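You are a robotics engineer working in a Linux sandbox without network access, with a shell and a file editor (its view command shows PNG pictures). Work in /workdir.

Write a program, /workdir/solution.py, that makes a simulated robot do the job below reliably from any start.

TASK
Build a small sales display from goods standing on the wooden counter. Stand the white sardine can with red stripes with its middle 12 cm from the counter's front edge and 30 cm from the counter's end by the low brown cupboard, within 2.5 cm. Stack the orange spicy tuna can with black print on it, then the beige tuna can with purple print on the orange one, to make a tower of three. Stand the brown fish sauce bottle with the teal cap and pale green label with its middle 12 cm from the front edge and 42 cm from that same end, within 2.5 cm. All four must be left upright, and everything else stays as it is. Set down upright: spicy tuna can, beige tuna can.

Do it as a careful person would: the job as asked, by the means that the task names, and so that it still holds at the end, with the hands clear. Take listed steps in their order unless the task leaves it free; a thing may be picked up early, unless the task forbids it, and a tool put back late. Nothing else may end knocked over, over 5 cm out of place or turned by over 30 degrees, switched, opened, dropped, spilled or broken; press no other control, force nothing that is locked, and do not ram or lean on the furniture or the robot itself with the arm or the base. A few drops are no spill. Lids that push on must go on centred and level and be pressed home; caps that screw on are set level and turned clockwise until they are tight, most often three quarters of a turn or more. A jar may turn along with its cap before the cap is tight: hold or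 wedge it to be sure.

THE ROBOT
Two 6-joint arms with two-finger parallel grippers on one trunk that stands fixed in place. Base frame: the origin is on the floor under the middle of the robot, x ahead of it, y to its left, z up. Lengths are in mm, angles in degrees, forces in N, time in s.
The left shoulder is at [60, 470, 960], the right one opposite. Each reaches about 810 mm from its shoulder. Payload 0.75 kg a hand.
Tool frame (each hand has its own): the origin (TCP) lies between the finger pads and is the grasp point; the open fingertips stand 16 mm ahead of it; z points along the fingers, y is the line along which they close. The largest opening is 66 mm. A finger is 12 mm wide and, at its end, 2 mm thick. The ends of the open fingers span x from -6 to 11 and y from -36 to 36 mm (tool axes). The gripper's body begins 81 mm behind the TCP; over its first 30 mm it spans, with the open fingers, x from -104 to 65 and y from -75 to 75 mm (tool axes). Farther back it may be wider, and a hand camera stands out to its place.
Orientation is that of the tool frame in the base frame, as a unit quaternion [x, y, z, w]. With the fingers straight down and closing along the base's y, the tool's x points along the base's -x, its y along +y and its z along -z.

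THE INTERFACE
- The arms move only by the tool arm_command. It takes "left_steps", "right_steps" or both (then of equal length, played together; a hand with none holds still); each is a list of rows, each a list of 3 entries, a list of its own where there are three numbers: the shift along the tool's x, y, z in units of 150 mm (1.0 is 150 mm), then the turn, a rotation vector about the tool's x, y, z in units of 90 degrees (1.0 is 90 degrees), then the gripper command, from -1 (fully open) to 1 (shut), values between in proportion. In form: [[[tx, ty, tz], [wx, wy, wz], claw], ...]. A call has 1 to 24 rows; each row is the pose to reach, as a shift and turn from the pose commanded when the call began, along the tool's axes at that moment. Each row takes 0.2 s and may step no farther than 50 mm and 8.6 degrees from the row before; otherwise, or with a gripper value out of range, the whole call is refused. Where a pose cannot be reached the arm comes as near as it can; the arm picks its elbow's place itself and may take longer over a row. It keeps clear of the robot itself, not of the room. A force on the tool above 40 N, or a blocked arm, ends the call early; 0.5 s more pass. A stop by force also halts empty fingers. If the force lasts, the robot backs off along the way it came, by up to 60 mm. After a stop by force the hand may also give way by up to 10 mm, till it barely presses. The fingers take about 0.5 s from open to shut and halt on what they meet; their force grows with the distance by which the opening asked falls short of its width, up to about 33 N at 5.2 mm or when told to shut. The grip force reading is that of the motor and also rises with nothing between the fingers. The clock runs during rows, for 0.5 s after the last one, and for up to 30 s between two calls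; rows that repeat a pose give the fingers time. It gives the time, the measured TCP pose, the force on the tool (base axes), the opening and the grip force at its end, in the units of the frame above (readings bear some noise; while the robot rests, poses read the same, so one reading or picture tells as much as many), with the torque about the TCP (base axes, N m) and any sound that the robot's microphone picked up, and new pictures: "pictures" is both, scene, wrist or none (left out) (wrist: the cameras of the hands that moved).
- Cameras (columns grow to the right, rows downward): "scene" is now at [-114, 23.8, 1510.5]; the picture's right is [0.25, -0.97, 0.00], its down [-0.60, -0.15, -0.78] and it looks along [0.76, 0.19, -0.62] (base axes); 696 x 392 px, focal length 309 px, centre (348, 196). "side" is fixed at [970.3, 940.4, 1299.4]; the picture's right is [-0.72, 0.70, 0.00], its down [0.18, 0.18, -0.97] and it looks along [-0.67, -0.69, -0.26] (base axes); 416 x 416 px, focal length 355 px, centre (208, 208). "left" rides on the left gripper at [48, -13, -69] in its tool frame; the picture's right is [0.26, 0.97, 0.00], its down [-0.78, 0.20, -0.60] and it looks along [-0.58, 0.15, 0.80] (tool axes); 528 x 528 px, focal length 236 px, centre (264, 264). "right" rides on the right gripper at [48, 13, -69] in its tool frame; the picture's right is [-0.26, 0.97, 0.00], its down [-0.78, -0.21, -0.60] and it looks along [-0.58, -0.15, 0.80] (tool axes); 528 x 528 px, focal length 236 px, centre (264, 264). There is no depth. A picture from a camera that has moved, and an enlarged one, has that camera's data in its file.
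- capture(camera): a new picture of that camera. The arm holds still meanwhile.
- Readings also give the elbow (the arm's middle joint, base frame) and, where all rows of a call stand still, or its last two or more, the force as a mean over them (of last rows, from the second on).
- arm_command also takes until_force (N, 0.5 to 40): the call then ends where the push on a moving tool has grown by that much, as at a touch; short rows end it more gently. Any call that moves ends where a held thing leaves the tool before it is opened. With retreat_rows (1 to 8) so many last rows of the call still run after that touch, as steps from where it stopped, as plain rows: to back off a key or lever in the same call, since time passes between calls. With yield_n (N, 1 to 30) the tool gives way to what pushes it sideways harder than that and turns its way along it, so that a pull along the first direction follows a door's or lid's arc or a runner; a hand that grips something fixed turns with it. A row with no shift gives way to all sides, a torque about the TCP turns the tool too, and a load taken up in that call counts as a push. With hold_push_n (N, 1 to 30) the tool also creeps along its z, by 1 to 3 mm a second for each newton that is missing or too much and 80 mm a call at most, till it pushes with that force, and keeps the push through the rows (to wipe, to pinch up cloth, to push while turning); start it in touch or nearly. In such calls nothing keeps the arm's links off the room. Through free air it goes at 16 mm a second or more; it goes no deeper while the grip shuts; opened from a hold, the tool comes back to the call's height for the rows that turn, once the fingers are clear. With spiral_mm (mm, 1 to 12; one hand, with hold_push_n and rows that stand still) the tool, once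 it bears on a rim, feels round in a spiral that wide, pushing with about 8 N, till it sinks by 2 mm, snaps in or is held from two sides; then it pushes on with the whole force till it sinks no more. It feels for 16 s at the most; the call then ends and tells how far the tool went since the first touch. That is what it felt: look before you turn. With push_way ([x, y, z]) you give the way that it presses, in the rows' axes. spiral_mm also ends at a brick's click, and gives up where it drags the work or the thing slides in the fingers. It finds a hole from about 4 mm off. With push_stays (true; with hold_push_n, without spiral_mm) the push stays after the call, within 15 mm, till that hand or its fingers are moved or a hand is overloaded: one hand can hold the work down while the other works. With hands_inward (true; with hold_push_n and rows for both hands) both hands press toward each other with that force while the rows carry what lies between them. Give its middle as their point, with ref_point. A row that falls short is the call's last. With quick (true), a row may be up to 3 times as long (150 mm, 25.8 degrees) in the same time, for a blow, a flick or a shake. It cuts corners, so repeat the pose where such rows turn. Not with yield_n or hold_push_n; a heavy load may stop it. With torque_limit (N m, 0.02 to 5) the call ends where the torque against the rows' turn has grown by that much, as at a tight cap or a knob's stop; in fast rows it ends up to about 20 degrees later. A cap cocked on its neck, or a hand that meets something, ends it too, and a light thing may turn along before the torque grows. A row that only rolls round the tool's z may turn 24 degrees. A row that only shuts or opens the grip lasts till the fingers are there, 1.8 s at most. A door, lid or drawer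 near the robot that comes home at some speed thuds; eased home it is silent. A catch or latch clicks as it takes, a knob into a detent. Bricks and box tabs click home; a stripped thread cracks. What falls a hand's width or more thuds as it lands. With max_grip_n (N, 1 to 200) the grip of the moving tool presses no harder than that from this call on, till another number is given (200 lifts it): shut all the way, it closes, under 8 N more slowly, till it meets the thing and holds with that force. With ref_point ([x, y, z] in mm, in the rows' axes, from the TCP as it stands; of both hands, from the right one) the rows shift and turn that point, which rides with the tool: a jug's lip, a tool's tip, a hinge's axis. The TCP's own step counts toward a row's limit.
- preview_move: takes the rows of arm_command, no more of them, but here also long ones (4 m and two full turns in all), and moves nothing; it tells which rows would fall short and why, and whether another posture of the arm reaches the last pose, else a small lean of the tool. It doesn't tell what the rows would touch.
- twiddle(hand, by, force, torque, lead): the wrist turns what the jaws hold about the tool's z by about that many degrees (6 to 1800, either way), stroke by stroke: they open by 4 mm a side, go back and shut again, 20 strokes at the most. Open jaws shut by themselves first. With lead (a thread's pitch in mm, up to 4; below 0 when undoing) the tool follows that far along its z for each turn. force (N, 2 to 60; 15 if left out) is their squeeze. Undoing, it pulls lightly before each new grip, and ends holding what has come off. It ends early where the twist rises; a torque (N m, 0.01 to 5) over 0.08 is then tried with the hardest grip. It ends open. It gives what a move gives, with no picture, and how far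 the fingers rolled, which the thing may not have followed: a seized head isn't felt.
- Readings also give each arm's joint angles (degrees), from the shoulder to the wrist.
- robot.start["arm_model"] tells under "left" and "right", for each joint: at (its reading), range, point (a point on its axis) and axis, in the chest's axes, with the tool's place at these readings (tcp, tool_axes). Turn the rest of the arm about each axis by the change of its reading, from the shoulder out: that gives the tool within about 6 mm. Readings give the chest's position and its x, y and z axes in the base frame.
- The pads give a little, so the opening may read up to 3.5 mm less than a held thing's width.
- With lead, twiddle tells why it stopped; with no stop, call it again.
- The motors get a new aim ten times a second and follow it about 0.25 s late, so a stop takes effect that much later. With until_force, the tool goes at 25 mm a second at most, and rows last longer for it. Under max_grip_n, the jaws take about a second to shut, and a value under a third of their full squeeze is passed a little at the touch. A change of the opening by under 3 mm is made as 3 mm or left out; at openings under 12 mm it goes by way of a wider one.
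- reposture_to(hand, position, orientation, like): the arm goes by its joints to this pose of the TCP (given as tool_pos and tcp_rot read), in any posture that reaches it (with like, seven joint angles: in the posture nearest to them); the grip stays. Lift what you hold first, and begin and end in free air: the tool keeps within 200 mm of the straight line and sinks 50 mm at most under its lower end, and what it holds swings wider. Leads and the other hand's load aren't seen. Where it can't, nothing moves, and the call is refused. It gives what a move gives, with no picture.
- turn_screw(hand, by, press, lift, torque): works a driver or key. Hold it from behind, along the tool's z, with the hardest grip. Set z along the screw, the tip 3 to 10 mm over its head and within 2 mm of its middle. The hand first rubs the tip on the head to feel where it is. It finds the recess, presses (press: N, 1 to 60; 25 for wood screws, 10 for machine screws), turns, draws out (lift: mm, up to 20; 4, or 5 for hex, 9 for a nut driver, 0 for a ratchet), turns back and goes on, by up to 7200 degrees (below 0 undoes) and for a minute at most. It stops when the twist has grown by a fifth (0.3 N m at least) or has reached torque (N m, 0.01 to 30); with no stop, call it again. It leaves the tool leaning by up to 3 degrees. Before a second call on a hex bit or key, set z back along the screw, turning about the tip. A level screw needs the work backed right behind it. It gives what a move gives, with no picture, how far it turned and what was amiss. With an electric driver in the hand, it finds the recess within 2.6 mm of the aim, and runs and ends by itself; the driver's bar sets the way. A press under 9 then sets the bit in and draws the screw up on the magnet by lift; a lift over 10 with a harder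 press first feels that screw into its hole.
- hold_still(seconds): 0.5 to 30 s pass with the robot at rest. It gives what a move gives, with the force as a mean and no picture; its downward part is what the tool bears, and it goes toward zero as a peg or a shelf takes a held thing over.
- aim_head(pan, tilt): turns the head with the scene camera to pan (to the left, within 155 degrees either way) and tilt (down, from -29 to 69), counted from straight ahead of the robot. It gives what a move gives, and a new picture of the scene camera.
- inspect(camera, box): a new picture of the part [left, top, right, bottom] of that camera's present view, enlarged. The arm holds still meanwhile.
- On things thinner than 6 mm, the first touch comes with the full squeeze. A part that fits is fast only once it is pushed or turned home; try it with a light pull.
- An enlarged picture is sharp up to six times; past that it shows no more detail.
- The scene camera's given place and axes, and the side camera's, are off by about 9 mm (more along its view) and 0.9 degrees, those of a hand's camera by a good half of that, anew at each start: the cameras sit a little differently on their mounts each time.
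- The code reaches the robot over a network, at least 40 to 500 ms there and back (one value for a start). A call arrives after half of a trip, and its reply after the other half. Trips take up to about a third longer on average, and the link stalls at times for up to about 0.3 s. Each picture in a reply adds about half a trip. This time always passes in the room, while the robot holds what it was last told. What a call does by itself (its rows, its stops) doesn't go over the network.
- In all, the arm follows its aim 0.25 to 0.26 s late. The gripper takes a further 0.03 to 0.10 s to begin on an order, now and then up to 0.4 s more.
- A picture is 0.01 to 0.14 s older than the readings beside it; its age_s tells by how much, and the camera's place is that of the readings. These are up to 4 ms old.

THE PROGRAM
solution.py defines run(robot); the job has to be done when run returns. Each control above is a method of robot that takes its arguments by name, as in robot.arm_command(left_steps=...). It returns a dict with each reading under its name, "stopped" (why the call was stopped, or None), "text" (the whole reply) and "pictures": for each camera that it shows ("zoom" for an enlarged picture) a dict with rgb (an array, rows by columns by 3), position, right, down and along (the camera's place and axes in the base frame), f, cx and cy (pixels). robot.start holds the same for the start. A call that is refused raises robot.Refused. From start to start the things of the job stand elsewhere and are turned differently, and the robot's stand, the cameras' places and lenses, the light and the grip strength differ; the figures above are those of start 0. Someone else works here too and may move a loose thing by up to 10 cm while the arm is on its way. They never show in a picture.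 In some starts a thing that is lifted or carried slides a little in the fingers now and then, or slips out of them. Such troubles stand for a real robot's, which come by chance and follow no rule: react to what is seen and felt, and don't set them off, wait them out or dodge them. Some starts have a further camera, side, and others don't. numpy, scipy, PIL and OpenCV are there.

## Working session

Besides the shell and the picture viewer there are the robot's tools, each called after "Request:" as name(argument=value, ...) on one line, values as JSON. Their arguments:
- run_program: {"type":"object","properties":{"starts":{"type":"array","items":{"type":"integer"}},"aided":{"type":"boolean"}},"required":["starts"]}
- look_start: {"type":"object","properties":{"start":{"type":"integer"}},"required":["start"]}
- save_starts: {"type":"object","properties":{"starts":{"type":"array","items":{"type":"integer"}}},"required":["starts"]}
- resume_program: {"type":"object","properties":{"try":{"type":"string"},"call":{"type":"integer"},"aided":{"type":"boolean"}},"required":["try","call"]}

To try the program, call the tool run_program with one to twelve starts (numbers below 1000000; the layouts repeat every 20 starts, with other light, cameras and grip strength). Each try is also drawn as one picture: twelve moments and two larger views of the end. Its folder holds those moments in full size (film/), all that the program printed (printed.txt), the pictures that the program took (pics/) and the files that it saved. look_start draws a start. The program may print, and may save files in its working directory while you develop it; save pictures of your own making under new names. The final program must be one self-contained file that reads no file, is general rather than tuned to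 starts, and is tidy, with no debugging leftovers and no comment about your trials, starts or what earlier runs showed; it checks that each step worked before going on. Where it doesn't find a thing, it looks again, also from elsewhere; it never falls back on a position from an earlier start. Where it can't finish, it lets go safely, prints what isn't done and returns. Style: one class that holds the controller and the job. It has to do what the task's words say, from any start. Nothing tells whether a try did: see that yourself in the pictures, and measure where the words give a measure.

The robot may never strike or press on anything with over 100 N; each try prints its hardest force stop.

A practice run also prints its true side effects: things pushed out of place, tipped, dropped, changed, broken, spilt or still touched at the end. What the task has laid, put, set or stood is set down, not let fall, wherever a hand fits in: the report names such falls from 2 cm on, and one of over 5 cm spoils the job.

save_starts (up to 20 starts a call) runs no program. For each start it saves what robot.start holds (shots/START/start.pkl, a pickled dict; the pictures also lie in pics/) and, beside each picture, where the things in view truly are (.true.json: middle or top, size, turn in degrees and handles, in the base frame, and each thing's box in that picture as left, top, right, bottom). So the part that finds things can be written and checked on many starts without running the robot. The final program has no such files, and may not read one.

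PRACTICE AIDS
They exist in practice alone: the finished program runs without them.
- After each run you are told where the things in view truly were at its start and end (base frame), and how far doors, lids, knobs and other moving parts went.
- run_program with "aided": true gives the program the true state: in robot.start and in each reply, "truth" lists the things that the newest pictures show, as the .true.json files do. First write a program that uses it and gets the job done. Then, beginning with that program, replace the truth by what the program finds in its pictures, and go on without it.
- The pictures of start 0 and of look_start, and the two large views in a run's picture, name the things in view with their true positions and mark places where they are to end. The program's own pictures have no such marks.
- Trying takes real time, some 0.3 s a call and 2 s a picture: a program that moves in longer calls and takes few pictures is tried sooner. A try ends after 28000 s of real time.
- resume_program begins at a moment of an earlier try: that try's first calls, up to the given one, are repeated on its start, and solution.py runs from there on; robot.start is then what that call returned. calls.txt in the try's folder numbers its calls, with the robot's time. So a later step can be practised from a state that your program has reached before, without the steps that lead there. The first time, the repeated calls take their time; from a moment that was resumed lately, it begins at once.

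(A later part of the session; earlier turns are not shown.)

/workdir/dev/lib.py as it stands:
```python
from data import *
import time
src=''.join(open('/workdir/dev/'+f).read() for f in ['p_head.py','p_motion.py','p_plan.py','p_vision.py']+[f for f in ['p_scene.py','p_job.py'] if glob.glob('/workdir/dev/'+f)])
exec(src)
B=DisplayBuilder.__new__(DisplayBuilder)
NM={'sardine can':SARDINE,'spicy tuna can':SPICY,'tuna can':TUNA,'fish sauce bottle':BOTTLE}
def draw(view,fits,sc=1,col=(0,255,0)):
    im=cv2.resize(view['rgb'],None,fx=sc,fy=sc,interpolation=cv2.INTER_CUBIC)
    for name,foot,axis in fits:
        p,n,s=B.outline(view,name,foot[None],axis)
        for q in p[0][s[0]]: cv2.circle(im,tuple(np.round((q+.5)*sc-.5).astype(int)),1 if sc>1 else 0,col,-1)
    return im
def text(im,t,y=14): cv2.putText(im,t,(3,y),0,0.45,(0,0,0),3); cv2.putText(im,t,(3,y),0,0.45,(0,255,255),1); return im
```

Request:
run_program(starts=[0,18,6,12,15,7], aided=true)

```text
start 0: the program ran to its end; ended at 305 s after 191 calls; force stops 0; side effects: tuna can tipped; picture: runs/012_start0/film.png
truly, at the start (base frame, mm): sardine can middle [588.0, 199.0, 888.0], turned -134.0 degrees; counter front top [505.0, -319.0, 845.0], turned -90.0 degrees; spicy tuna can middle [460.0, 222.0, 889.0], turned -88.0 degrees; tuna can middle [578.0, -66.0, 889.0], turned -64.0 degrees; fish sauce bottle middle [532.0, -252.0, 930.0], turned -107.0 degrees; fish sauce cap middle [532.0, -252.0, 1011.0], turned -107.0 degrees
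truly, at the end (base frame, mm): sardine can middle [493.0, 42.0, 888.0], turned -115.0 degrees; counter front top [505.0, -319.0, 845.0], turned -90.0 degrees; spicy tuna can middle [494.0, 43.0, 975.0], turned -118.0 degrees; tuna can middle [484.0, -120.0, 872.0], turned 44.0 degrees; fish sauce bottle middle [532.0, -252.0, 930.0], turned -107.0 degrees; fish sauce cap middle [532.0, -252.0, 1011.0], turned -107.0 degrees; refill bottle cap middle [700.0, -225.0, 1033.0], turned -90.0 degrees
truly, parts that move: top counter drawer slides from 0 (shut) to 475 (open) mm: 0 at the start, 0 to 0 on the way, 0 at the end; ink pad lid turns from 0 (shut) to 180 (open) degrees: 180 at the start, 180 to 180 on the way, 180 at the end; second counter drawer slides from 0 (shut) to 475 (open) mm: 0 at the start, 0 to 0 on the way, 0 at the end; cash box key turns from 0 (shut) to 90 (open) degrees: 0 at the start, 0 to 0 on the way, 0 at the end

start 18: the program ran to its end; ended at 461 s after 249 calls; force stops 0; side effects: none; picture: runs/012_start18/film.png
truly, at the start (base frame, mm): sardine can middle [532.0, 136.0, 888.0], turned -42.0 degrees; counter front top [455.0, -319.0, 845.0], turned -90.0 degrees; spicy tuna can middle [393.0, 152.0, 889.0], turned -20.0 degrees; tuna can middle [531.0, -88.0, 889.0], turned -24.0 degrees; fish sauce bottle middle [441.0, -243.0, 930.0], turned 17.0 degrees; fish sauce cap middle [441.0, -243.0, 1011.0], turned 17.0 degrees; refill bottle cap middle [650.0, -225.0, 1033.0], turned -90.0 degrees; credit slip pad middle [655.0, 120.0, 849.0], turned -93.0 degrees; empty refill bottle middle [650.0, -225.0, 942.0], turned -90.0 degrees; coin middle [625.0, -10.0, 846.0], turned -90.0 degrees
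truly, at the end (base frame, mm): sardine can middle [445.0, 57.0, 888.0], turned 37.0 degrees; counter front top [455.0, -319.0, 845.0], turned -90.0 degrees; spicy tuna can middle [446.0, 56.0, 975.0], turned -17.0 degrees; tuna can middle [445.0, 56.0, 1063.0], turned -78.0 degrees; fish sauce bottle middle [451.0, -74.0, 930.0], turned 33.0 degrees; refill bottle cap middle [650.0, -225.0, 1033.0], turned -90.0 degrees; fish sauce cap middle [451.0, -74.0, 1011.0], turned 33.0 degrees; empty refill bottle middle [650.0, -225.0, 942.0], turned -90.0 degrees
truly, parts that move: top counter drawer slides from 0 (shut) to 475 (open) mm: 0 at the start, 0 to 0 on the way, 0 at the end; ink pad lid turns from 0 (shut) to 180 (open) degrees: 180 at the start, 180 to 180 on the way, 180 at the end; second counter drawer slides from 0 (shut) to 475 (open) mm: 0 at the start, 0 to 0 on the way, 0 at the end; kitchen scale tare button slides from 0 (shut) to 2 (open) mm: -0 at the start, -0 to -0 on the way, -0 at the end

start 6: the program ran to its end; ended at 261 s after 157 calls; force stops 0; side effects: none; picture: runs/012_start6/film.png
truly, at the start (base frame, mm): sardine can middle [471.0, 231.0, 888.0], turned 40.0 degrees; counter front top [405.0, -319.0, 845.0], turned -90.0 degrees; spicy tuna can middle [361.0, 192.0, 889.0], turned 6.0 degrees; tuna can middle [447.0, -141.0, 889.0], turned 84.0 degrees; fish sauce bottle middle [462.0, -242.0, 930.0], turned 42.0 degrees; fish sauce cap middle [462.0, -242.0, 1011.0], turned 42.0 degrees; refill bottle cap middle [600.0, -225.0, 1033.0], turned -90.0 degrees; coin middle [575.0, -10.0, 846.0], turned -90.0 degrees; credit slip pad middle [605.0, 120.0, 849.0], turned -93.0 degrees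; empty refill bottle middle [600.0, -225.0, 942.0], turned -90.0 degrees; credit slip middle [600.0, -128.0, 846.0], its own corners [[535.0, -164.0, 845.0], [662.0, -168.0, 845.0], [665.0, -92.0, 845.0], [538.0, -88.0, 845.0]], 100% lying open; calculator middle [630.0, 270.0, 855.0], turned -86.0 degrees; coin middle [630.0, -50.0, 846.0], turned -40.0 degrees; top counter drawer middle [539.0, 88.0, 731.0], slid to 0.0 (shut 0.0, open 475.0)
truly, at the end (base frame, mm): sardine can middle [399.0, 51.0, 888.0], turned 27.0 degrees; counter front top [405.0, -319.0, 845.0], turned -90.0 degrees; spicy tuna can middle [400.0, 53.0, 975.0], turned 4.0 degrees; tuna can middle [398.0, 53.0, 1063.0], turned 117.0 degrees; fish sauce bottle middle [396.0, -75.0, 930.0], turned 92.0 degrees; refill bottle cap middle [600.0, -225.0, 1033.0], turned -90.0 degrees; fish sauce cap middle [396.0, -75.0, 1011.0], turned 92.0 degrees; empty refill bottle middle [600.0, -225.0, 942.0], turned -90.0 degrees; calculator middle [630.0, 270.0, 855.0], turned -86.0 degrees
truly, parts that move: top counter drawer slides from 0 (shut) to 475 (open) mm: 0 at the start, 0 to 0 on the way, 0 at the end; kitchen scale tare button slides from 0 (shut) to 2 (open) mm: -0 at the start, -0 to -0 on the way, -0 at the end; ink pad lid turns from 0 (shut) to 180 (open) degrees: 180 at the start, 180 to 180 on the way, 180 at the end; second counter drawer slides from 0 (shut) to 475 (open) mm: 0 at the start, 0 to 0 on the way, 0 at the end

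start 12: the program ran to its end; ended at 260 s after 180 calls; force stops 0; side effects: none; picture: runs/012_start12/film.png
truly, at the start (base frame, mm): sardine can middle [481.0, 258.0, 888.0], turned 111.0 degrees; counter front top [405.0, -269.0, 845.0], turned -90.0 degrees; spicy tuna can middle [333.0, 267.0, 889.0], turned 2.0 degrees; tuna can middle [457.0, -171.0, 889.0], turned 56.0 degrees; fish sauce bottle middle [350.0, -179.0, 930.0], turned -98.0 degrees; fish sauce cap middle [350.0, -179.0, 1011.0], turned -98.0 degrees; refill bottle cap middle [600.0, -175.0, 1033.0], turned -90.0 degrees; empty refill bottle middle [600.0, -175.0, 942.0], turned -90.0 degrees; credit slip pad middle [605.0, 170.0, 849.0], turned -93.0 degrees; coin middle [575.0, 40.0, 846.0], turned -90.0 degrees; calculator middle [630.0, 320.0, 855.0], turned -86.0 degrees; credit slip middle [600.0, -78.0, 846.0], its own corners [[535.0, -114.0, 845.0], [662.0, -118.0, 845.0], [665.0, -42.0, 845.0], [538.0, -38.0, 845.0]], 100% lying open; coin middle [630.0, 0.0, 846.0], turned -40.0 degrees
truly, at the end (base frame, mm): sardine can middle [401.0, 99.0, 888.0], turned 88.0 degrees; counter front top [405.0, -269.0, 845.0], turned -90.0 degrees; spicy tuna can middle [403.0, 102.0, 975.0], turned -26.0 degrees; tuna can middle [407.0, 101.0, 1063.0], turned 90.0 degrees; fish sauce bottle middle [405.0, -16.0, 930.0], turned -75.0 degrees; refill bottle cap middle [600.0, -175.0, 1033.0], turned -90.0 degrees; fish sauce cap middle [405.0, -16.0, 1011.0], turned -75.0 degrees; empty refill bottle middle [600.0, -175.0, 942.0], turned -90.0 degrees; kitchen scale tare button middle [569.0, -505.0, 864.0], slid to -0.0 (shut 0.0, open 2.0); calculator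 middle [630.0, 320.0, 855.0], turned -86.0 degrees; soy sauce cap middle [580.0, -715.0, 1033.0], turned -160.0 degrees
truly, parts that move: kitchen scale tare button slides from 0 (shut) to 2 (open) mm: -0 at the start, -0 to -0 on the way, -0 at the end; top counter drawer slides from 0 (shut) to 475 (open) mm: 0 at the start, 0 to 0 on the way, 0 at the end; ink pad lid turns from 0 (shut) to 180 (open) degrees: 180 at the start, 180 to 180 on the way, 180 at the end; second counter drawer slides from 0 (shut) to 475 (open) mm: 0 at the start, 0 to 0 on the way, 0 at the end; left counter cupboard door turns from 0 (shut) to 108 (open) degrees: 0 at the start, 0 to 0 on the way, 0 at the end

start 15: the program ran to its end; ended at 271 s after 181 calls; force stops 0; side effects: none; picture: runs/012_start15/film.png
truly, at the start (base frame, mm): sardine can middle [536.0, 169.0, 888.0], turned 133.0 degrees; counter front top [455.0, -319.0, 845.0], turned -90.0 degrees; spicy tuna can middle [399.0, 144.0, 889.0], turned 22.0 degrees; tuna can middle [513.0, -65.0, 889.0], turned 21.0 degrees; fish sauce bottle middle [439.0, -256.0, 930.0], turned 125.0 degrees; fish sauce cap middle [439.0, -256.0, 1011.0], turned 125.0 degrees; refill bottle cap middle [650.0, -225.0, 1033.0], turned -90.0 degrees; empty refill bottle middle [650.0, -225.0, 942.0], turned -90.0 degrees
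truly, at the end (base frame, mm): sardine can middle [448.0, 46.0, 888.0], turned -117.0 degrees; counter front top [455.0, -319.0, 845.0], turned -90.0 degrees; spicy tuna can middle [449.0, 46.0, 975.0], turned 20.0 degrees; tuna can middle [452.0, 42.0, 1063.0], turned 34.0 degrees; fish sauce bottle middle [452.0, -73.0, 930.0], turned 141.0 degrees; refill bottle cap middle [650.0, -225.0, 1033.0], turned -90.0 degrees; fish sauce cap middle [452.0, -73.0, 1011.0], turned 141.0 degrees; empty refill bottle middle [650.0, -225.0, 942.0], turned -90.0 degrees
truly, parts that move: top counter drawer slides from 0 (shut) to 475 (open) mm: 0 at the start, 0 to 0 on the way, 0 at the end; ink pad lid turns from 0 (shut) to 180 (open) degrees: 180 at the start, 180 to 180 on the way, 180 at the end; second counter drawer slides from 0 (shut) to 475 (open) mm: 0 at the start, 0 to 0 on the way, 0 at the end; kitchen scale tare button slides from 0 (shut) to 2 (open) mm: -0 at the start, -0 to -0 on the way, -0 at the end

start 7: the program ran to its end; ended at 412 s after 252 calls; force stops 0; side effects: hot can tipped; picture: runs/012_start7/film.png
truly, at the start (base frame, mm): sardine can middle [506.0, 207.0, 888.0], turned 0.0 degrees; counter front top [455.0, -269.0, 845.0], turned -90.0 degrees; spicy tuna can middle [383.0, 208.0, 889.0], turned 54.0 degrees; tuna can middle [503.0, -219.0, 889.0], turned -87.0 degrees; fish sauce bottle middle [410.0, -149.0, 930.0], turned 14.0 degrees; fish sauce cap middle [410.0, -149.0, 1011.0], turned 14.0 degrees; refill bottle cap middle [650.0, -175.0, 1033.0], turned -90.0 degrees; empty refill bottle middle [650.0, -175.0, 942.0], turned -90.0 degrees; coin middle [625.0, 40.0, 846.0], turned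 -90.0 degrees; credit slip pad middle [655.0, 170.0, 849.0], turned -93.0 degrees; credit slip middle [650.0, -78.0, 846.0], its own corners [[585.0, -114.0, 845.0], [712.0, -118.0, 845.0], [715.0, -42.0, 845.0], [588.0, -38.0, 845.0]], 100% lying open
truly, at the end (base frame, mm): sardine can middle [452.0, 102.0, 888.0], turned -51.0 degrees; counter front top [455.0, -269.0, 845.0], turned -90.0 degrees; spicy tuna can middle [452.0, 101.0, 975.0], turned -96.0 degrees; tuna can middle [455.0, 99.0, 1063.0], turned -80.0 degrees; fish sauce bottle middle [451.0, -11.0, 930.0], turned 19.0 degrees; refill bottle cap middle [650.0, -175.0, 1033.0], turned -90.0 degrees; fish sauce cap middle [451.0, -11.0, 1011.0], turned 19.0 degrees; empty refill bottle middle [650.0, -175.0, 942.0], turned -90.0 degrees; kitchen scale tare button middle [619.0, -505.0, 864.0], slid to -0.0 (shut 0.0, open 2.0)
truly, parts that move: kitchen scale tare button slides from 0 (shut) to 2 (open) mm: -0 at the start, -0 to -0 on the way, -0 at the end; top counter drawer slides from 0 (shut) to 475 (open) mm: 0 at the start, 0 to 0 on the way, 0 at the end; second counter drawer slides from 0 (shut) to 475 (open) mm: 0 at the start, 0 to 0 on the way, 0 at the end
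```

```bash
cd /workdir/dev; python3 summ.py 012; cd ../runs; for s in 0 18 6 12 15 7; do echo == $s; grep -E ' (tip|transfer|direct) |Error|head.* -?0\. *\] ' 012_start$s/out.txt | cut -c1-170; done
```

```text
0 |#41 sar-l look(0.15,j24) |#53 sar-l |#81 spi-l slide44 load0.43 stack(0.41,0.37) #99 FAIL(54.1) slide-48 load0.34 slide48 load0.44 |#112 spi-l look(0.67,j51) |#122 spi-l |#155 bei-r Stopped: row 9 steps farther than a row can; nothing moved Not done: the beige tuna can is not in its place. Not done: the fish sauce bottle is not in its place.
6 |#37 sar-l |#65 spi-l |#96 bei-r |#130 fis-r
7 look(0.71,j38) |#38 sar-l |#67 spi-l |#95 spi-l |#127 spi-l #144 stopped stopped in row 9 (left #144 FAIL(0.0) |#156 spi-r |#193 bei-r |#226 fis-r
12 |#38 sar-l |#66 spi-l |#99 fis-r look(0.45,j1) |#124 bei-r |#153 fis-r
15 |#41 sar-l look(0.15,j15) |#53 sar-l |#80 spi-l |#115 bei-r |#150 fis-r
18 |#39 sar-l #54 FAIL(53.3) |#67 sar-l |#96 spi-l |#132 bei-r |#162 bei-r |#190 bei-r |#224 fis-r
== 0
50 #31 tip beige tuna can ('y', 50)
61 #41 head beige tuna can 0.81 [ 454.2 -140.4  884.1] [ 0.8  0.6 -0. ] True [13.8 -6.3]
61 #41 transfer sardine can left 7.3 pitch 62 swing -15 0 to [122.3 300.9   0. ] [0. 0. 1.]
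79 #48 head beige tuna can 0.79 [ 457.1 -140.9  881.2] [ 0.8  0.6 -0. ] True [13.8 -6.6]
79 #53 transfer sardine can left 9.2 pitch 50 swing -45 0 to [122.3 300.9   0. ] [0. 0. 1.]
121 #78 head beige tuna can 0.8 [ 456.9 -140.9  881.4] [ 0.8  0.6 -0. ] True [15.5 -6.7]
121 #81 transfer spicy tuna can left 6.7 pitch 55 swing -1 0 to [114.9 307.4  86. ] [0. 0. 1.]
167 #109 head beige tuna can 0.8 [ 456.9 -140.9  881.4] [ 0.8  0.6 -0. ] True [14.9 -6.6]
167 #112 transfer spicy tuna can left 8.1 pitch 45 swing -15 0 to [115.5 309.2  86. ] [0. 0. 1.]
185 #119 head beige tuna can 0.8 [ 456.7 -140.9  881.6] [ 0.8  0.6 -0. ] True [15.3 -6.3]
185 #122 transfer spicy tuna can left 10.9 pitch 50 swing 30 0 to [115.4 309.2  86. ] [0. 0. 1.]
234 #153 head beige tuna can 0.8 [ 456.4 -140.8  881.9] [ 0.8  0.6 -0. ] True [15.7 -6.3]
234 #155 direct None detour 98
234 #155 transfer beige tuna can right 97.6 pitch -30 swing 0 97 to [109.8 486.7  27. ] [-0.7  0.7  0. ]
== 18
48 #28 tip beige tuna can ('y', 50)
61 #39 head beige tuna can 0.73 [ 426.3 -110.9  884.6] [ 0.7  0.7 -0. ] True [10.9 -4.1]
61 #39 transfer sardine can left 13.3 pitch 70 swing -16 29 to [121.5 300.6   0. ] [0. 0. 1.]
106 #64 head beige tuna can 0.73 [ 423.3 -110.5  887.8] [ 0.8  0.7 -0. ] True [11.2 -3.2]
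106 #67 transfer sardine can left 17.0 pitch 50 swing -17 73 to [121.5 300.6   0. ] [0. 0. 1.]
155 #93 head beige tuna can 0.72 [ 432.6 -111.5  877.7] [ 0.7  0.7 -0. ] True [11.1 -3.5]
155 #96 transfer spicy tuna can left 7.3 pitch 55 swing -3 -2 to [116.1 295.5  86. ] [0. 0. 1.]
211 #130 head beige tuna can 0.73 [ 424.1 -110.6  886.9] [ 0.8  0.7 -0. ] True [12.4 -3.7]
211 #132 direct None detour 142
211 #132 transfer beige tuna can right 141.9 pitch -15 swing -2 -107 to [188.1 686.9  27. ] [-0. -1.  0.]
292 #162 head beige tuna can 0.76 [ 512.1 -313.1  884.8] [ 0.1 -1.  -0. ] True [19.4 -8.6]
292 #162 direct 61 detour 90
292 #162 transfer beige tuna can right 61.3 pitch 26 swing 76 -31 to [188.9 785.9   0. ] [0. 0. 1.]
354 #190 direct 36 detour 48
354 #190 transfer beige tuna can right 36.1 pitch 35 swing 15 0 to [116.8 297.3 175. ] [0. 0. 1.]
423 #224 transfer fish sauce bottle right 4.7 pitch 30 swing 15 15 to [122.1 420.6   0. ] [0. 0. 1.]
== 6
48 #27 tip fish sauce bottle ('z', -60)
59 #37 transfer sardine can left 7.2 pitch 70 swing 3 2 to [115.6 298.2   0. ] [0. 0. 1.]
104 #65 transfer spicy tuna can left 7.7 pitch 55 swing 1 1 to [119.7 294.5  86. ] [0. 0. 1.]
158 #96 transfer beige tuna can right 16.7 pitch 45 swing -11 2 to [120.1 290.5 175. ] [0. 0. 1.]
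216 #130 transfer fish sauce bottle right 5.1 pitch 30 swing -11 -13 to [113.8 418.2   0. ] [0. 0. 1.]
== 12
42 #28 tip fish sauce bottle ('z', -60)
53 #38 transfer sardine can left 4.3 pitch 62 swing 2 1 to [122.6 301.1   0. ] [0. 0. 1.]
92 #66 transfer spicy tuna can left 7.8 pitch 50 swing 14 -1 to [122.1 302.4  86. ] [0. 0. 1.]
139 #99 direct 37 detour 36
139 #99 transfer fish sauce bottle right 36.4 pitch 30 swing -13 -13 to [191.4 731.6   0. ] [0. 0. 1.]
178 #124 transfer beige tuna can right 19.7 pitch 35 swing -13 1 to [123.2 300.3 175. ] [0. 0. 1.]
220 #153 transfer fish sauce bottle right 5.6 pitch 30 swing -13 -14 to [123.7 421.1   0. ] [0. 0. 1.]
== 15
50 #31 tip sardine can ('z', -60)
61 #41 transfer sardine can left 20.8 pitch 70 swing 0 30 to [121.  300.4   0. ] [0. 0. 1.]
76 #53 transfer sardine can left 29.4 pitch 70 swing -45 30 to [121.  300.4   0. ] [0. 0. 1.]
121 #80 transfer spicy tuna can left 7.3 pitch 55 swing 0 0 to [119.4 305.5  86. ] [0. 0. 1.]
175 #115 transfer beige tuna can right 14.3 pitch 45 swing 1 1 to [119.3 305.1 175. ] [0. 0. 1.]
226 #150 transfer fish sauce bottle right 5.0 pitch 30 swing 16 16 to [121.4 420.4   0. ] [0. 0. 1.]
== 7
46 #28 tip spicy tuna can ('y', 50)
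58 #38 head spicy tuna can 0.66 [447.1 192.8 887. ] [-0.8  0.5  0. ] True [ 11.  -10.5]
58 #38 transfer sardine can left 13.8 pitch 70 swing 28 -2 to [127.6 303.    0. ] [0. 0. 1.]
106 #66 head spicy tuna can 0.64 [446.3 192.4 888.1] [-0.8  0.5  0. ] True [ 11.1 -10.2]
106 #67 direct None detour 117
106 #67 transfer spicy tuna can left 116.9 pitch 30 swing 2 49 to [129.1 402.6  27. ] [-1.  0.  0.]
159 #93 head spicy tuna can 0.72 [445.   17.5 885.6] [-1.  0.  0.] True [ 8.  -6.7]
159 #95 transfer spicy tuna can left 26.5 pitch 45 swing 49 -1 to [141.5 458.3   0. ] [0. 0. 1.]
216 #127 transfer spicy tuna can left 5.3 pitch 50 swing -1 -2 to [124.5 304.   86. ] [0. 0. 1.]
262 #156 transfer spicy tuna can right 20.3 pitch 35 swing -45 0 to [124.5 303.9  86. ] [0. 0. 1.]
321 #193 transfer beige tuna can right 31.9 pitch 30 swing 14 -1 to [117.7 307.9 175. ] [0. 0. 1.]
373 #226 transfer fish sauce bottle right 4.4 pitch 30 swing 13 14 to [130.6 423.    0. ] [0. 0. 1.]
```

```bash
cd /workdir/runs; p(){ echo "== $1"; awk -v a=$2 -v b=$3 '{n=substr($2,2)+0} n>=a && n<=b' 012_start$1/out.txt | grep -v ' head ' | cut -c1-200; }; p 0 94 122; p 0 155 200; tail -12 012_start0/out.txt | cut -c1-150; p 7 138 156; cd ../dev;  python3 show.py 012_start7 'head spicy' /tmp/a.png 3 0.8 30 130; python3 show.py 012_start0 'load|stack' /tmp/b.png 4 0.8 94 104;
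```

```text
== 0
142 #95 load 1.44 grip 52.3 swing [-0.5  0.   0.4] 53.0
142 #95 carry (795, [[492.0, 38.0, 1027.0]])
146 #97 load 0.43 grip 95.8 swing [ 2.2  0.  -1.5] 54.1
146 #99 stack 0.41 0.37 miss [ -4.8 -10.2 -12.1] lean [-6.  0.] gap 9.3 [-18.1, 20.0, -10.3]
146 #99 done False 54.1
146 #100 load 0.34 grip 48.3 swing [0. 0. 0.] 54.1
146 #100 carry (952, [[507.0, 163.0, 919.0]])
152 #102 load 0.44 grip 95.8 swing [ 1.9  0.  -1.4] 53.9
163 #107 go left 298 None
167 #108 go right 384 None
167 #112 state beige [ 91.3 488.3  27. ] sardi [115.5 309.2   0. ] spicy [133.7 188.9   0. ] fish  [155.1 605.7   0. ]
167 #112 transfer spicy tuna can left 8.1 pitch 45 swing -15 0 to [115.5 309.2  86. ] [0. 0. 1.]
173 #113 go right 384 None
173 #114 watch sardine can 0.63 [509.2  38.  853.1] [ 5.8 -3.1]
177 #115 go left 216 None
177 #116 look left spicy tuna can 150.0 0.67 miss [ 60.    1.1 192. ] lean [-0.1 -3.5 -0.1] jump [-11.1  17.4 -46.8]
181 #117 go left 205 None
185 #118 go right 379 None
185 #122 state beige [ 91.2 488.2  27. ] sardi [115.4 309.2   0. ] spicy [133.7 188.9   0. ] fish  [155.2 605.8   0. ]
185 #122 transfer spicy tuna can left 10.9 pitch 50 swing 30 0 to [115.4 309.2  86. ] [0. 0. 1.]
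== 0
234 #155 state spicy [114.9 308.2  87. ] beige [ 91.2 488.2  27. ] sardi [115.7 309.2   0. ] fish  [155.1 605.8   0. ]
234 #155 direct None detour 98
234 #155 transfer beige tuna can right 97.6 pitch -30 swing 0 97 to [109.8 486.7  27. ] [-0.7  0.7  0. ]
253 #156 go right 291 None
253 #157 look right beige tuna can 150.0 0.81 miss [ 16.3  26.5 176.6] lean [ 1.3 -1.7 -1.1] jump [-15.4  20.2   3.3]
256 #159 look right beige tuna can 75.0 0.78 miss [  0.8 -14.9  77.5] lean [ 2.2 -3.  -1.2] jump [  6.  -11.1  -3.6]
260 #163 look right beige tuna can 36.0 0.75 miss [-3.3 -4.2 34. ] lean [ 2.4 -3.3 -0.6] jump [ 4.8 -2.5  1.2]
264 #167 look right beige tuna can 0.0 0.63 miss [-8.  -2.   4.6] lean [ 2.7 -3.6 -0.2] jump [9.9 4.6 0.1]
266 #169 look right beige tuna can 0.0 0.63 miss [-7.9  0.9  4.6] lean [ 2.6 -3.5 -0.3] jump [7.  5.3 0.5]
268 #171 look right beige tuna can 0.0 0.62 miss [ 3.  -0.7 -2. ] lean [ 2.6 -3.4 -0.2] jump [-3.2 -1.2 -0.4]
270 #173 grip 53.1 33.1 0.52 [ 50.5   1.8 -31.3] [-48.6  -1.2  30.3]
273 #175 load 1.11 grip 59.1 swing [0.3 0.  0.5] 53.1
273 #175 carry (98, [[531.0, -99.0, 902.0], [461.0, -94.0, 902.0]])
281 #178 load 1.01 grip 53.5 swing [-0.5  0.  -0.8] 53.1
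284 #180 lower [ 2.1  2.7 11.5] [-6.1, -4.4, 8.6] None
286 #181 lower [ 3.8  0.6 10. ] [12.8, 7.1, 16.3] None
287 #182 lower [3.5 0.5 7.3] [-3.0, -3.6, 15.1] None
288 #183 lower [3.  0.3 6.2] [7.9, 1.2, 20.1] None
290 #184 lower [2.6 0.5 4. ] [-14.9, -14.2, 20.7] None
291 #185 lower [2.6 0.8 3.7] [-0.4, -6.1, 27.6] None
291 #185 done True 50.2
300 #189 Traceback (most recent call last):
305 #190 go right 407 None
           ~~~~~~~~~~~~^^
Refused: row 9 steps farther than a row can; nothing moved

Stopped: row 9 steps farther than a row can; nothing moved
305 #190 go right 407 None
The sardine can is in its place.
The spicy tuna can is in its place.
Not done: the beige tuna can is not in its place.
Not done: the fish sauce bottle is not in its place.
== 7
239 #139 look left spicy tuna can 0.0 0.55 miss [4.8 0.  1.3] lean [-0.1  1.3 -0. ] jump [-0.7  0.6 -6.3]
241 #141 grip 52.8 25.4 0.49 [39.6  1.6 45.2] [-35.7  -1.2 -44.8]
243 #143 load 1.3 grip 59.7 swing [-0.3  0.   0.2] 52.8
243 #143 carry (858, [[448.0, 93.0, 1043.0]])
247 #144 stopped stopped in row 9 (left hand): the held thing left the tool; the commanded pose is now the measured one
247 #144 done False 0.0
255 #148 go left 308 None
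262 #150 go right 491 None
262 #156 state fish  [ 81.4 556.5   0. ] sardi [124.5 303.9   0. ] beige [176.8 629.1   0. ] spicy [132.1 409.9   0. ]
262 #156 transfer spicy tuna can right 20.3 pitch 35 swing -45 0 to [124.5 303.9  86. ] [0. 0. 1.]
4
5
```

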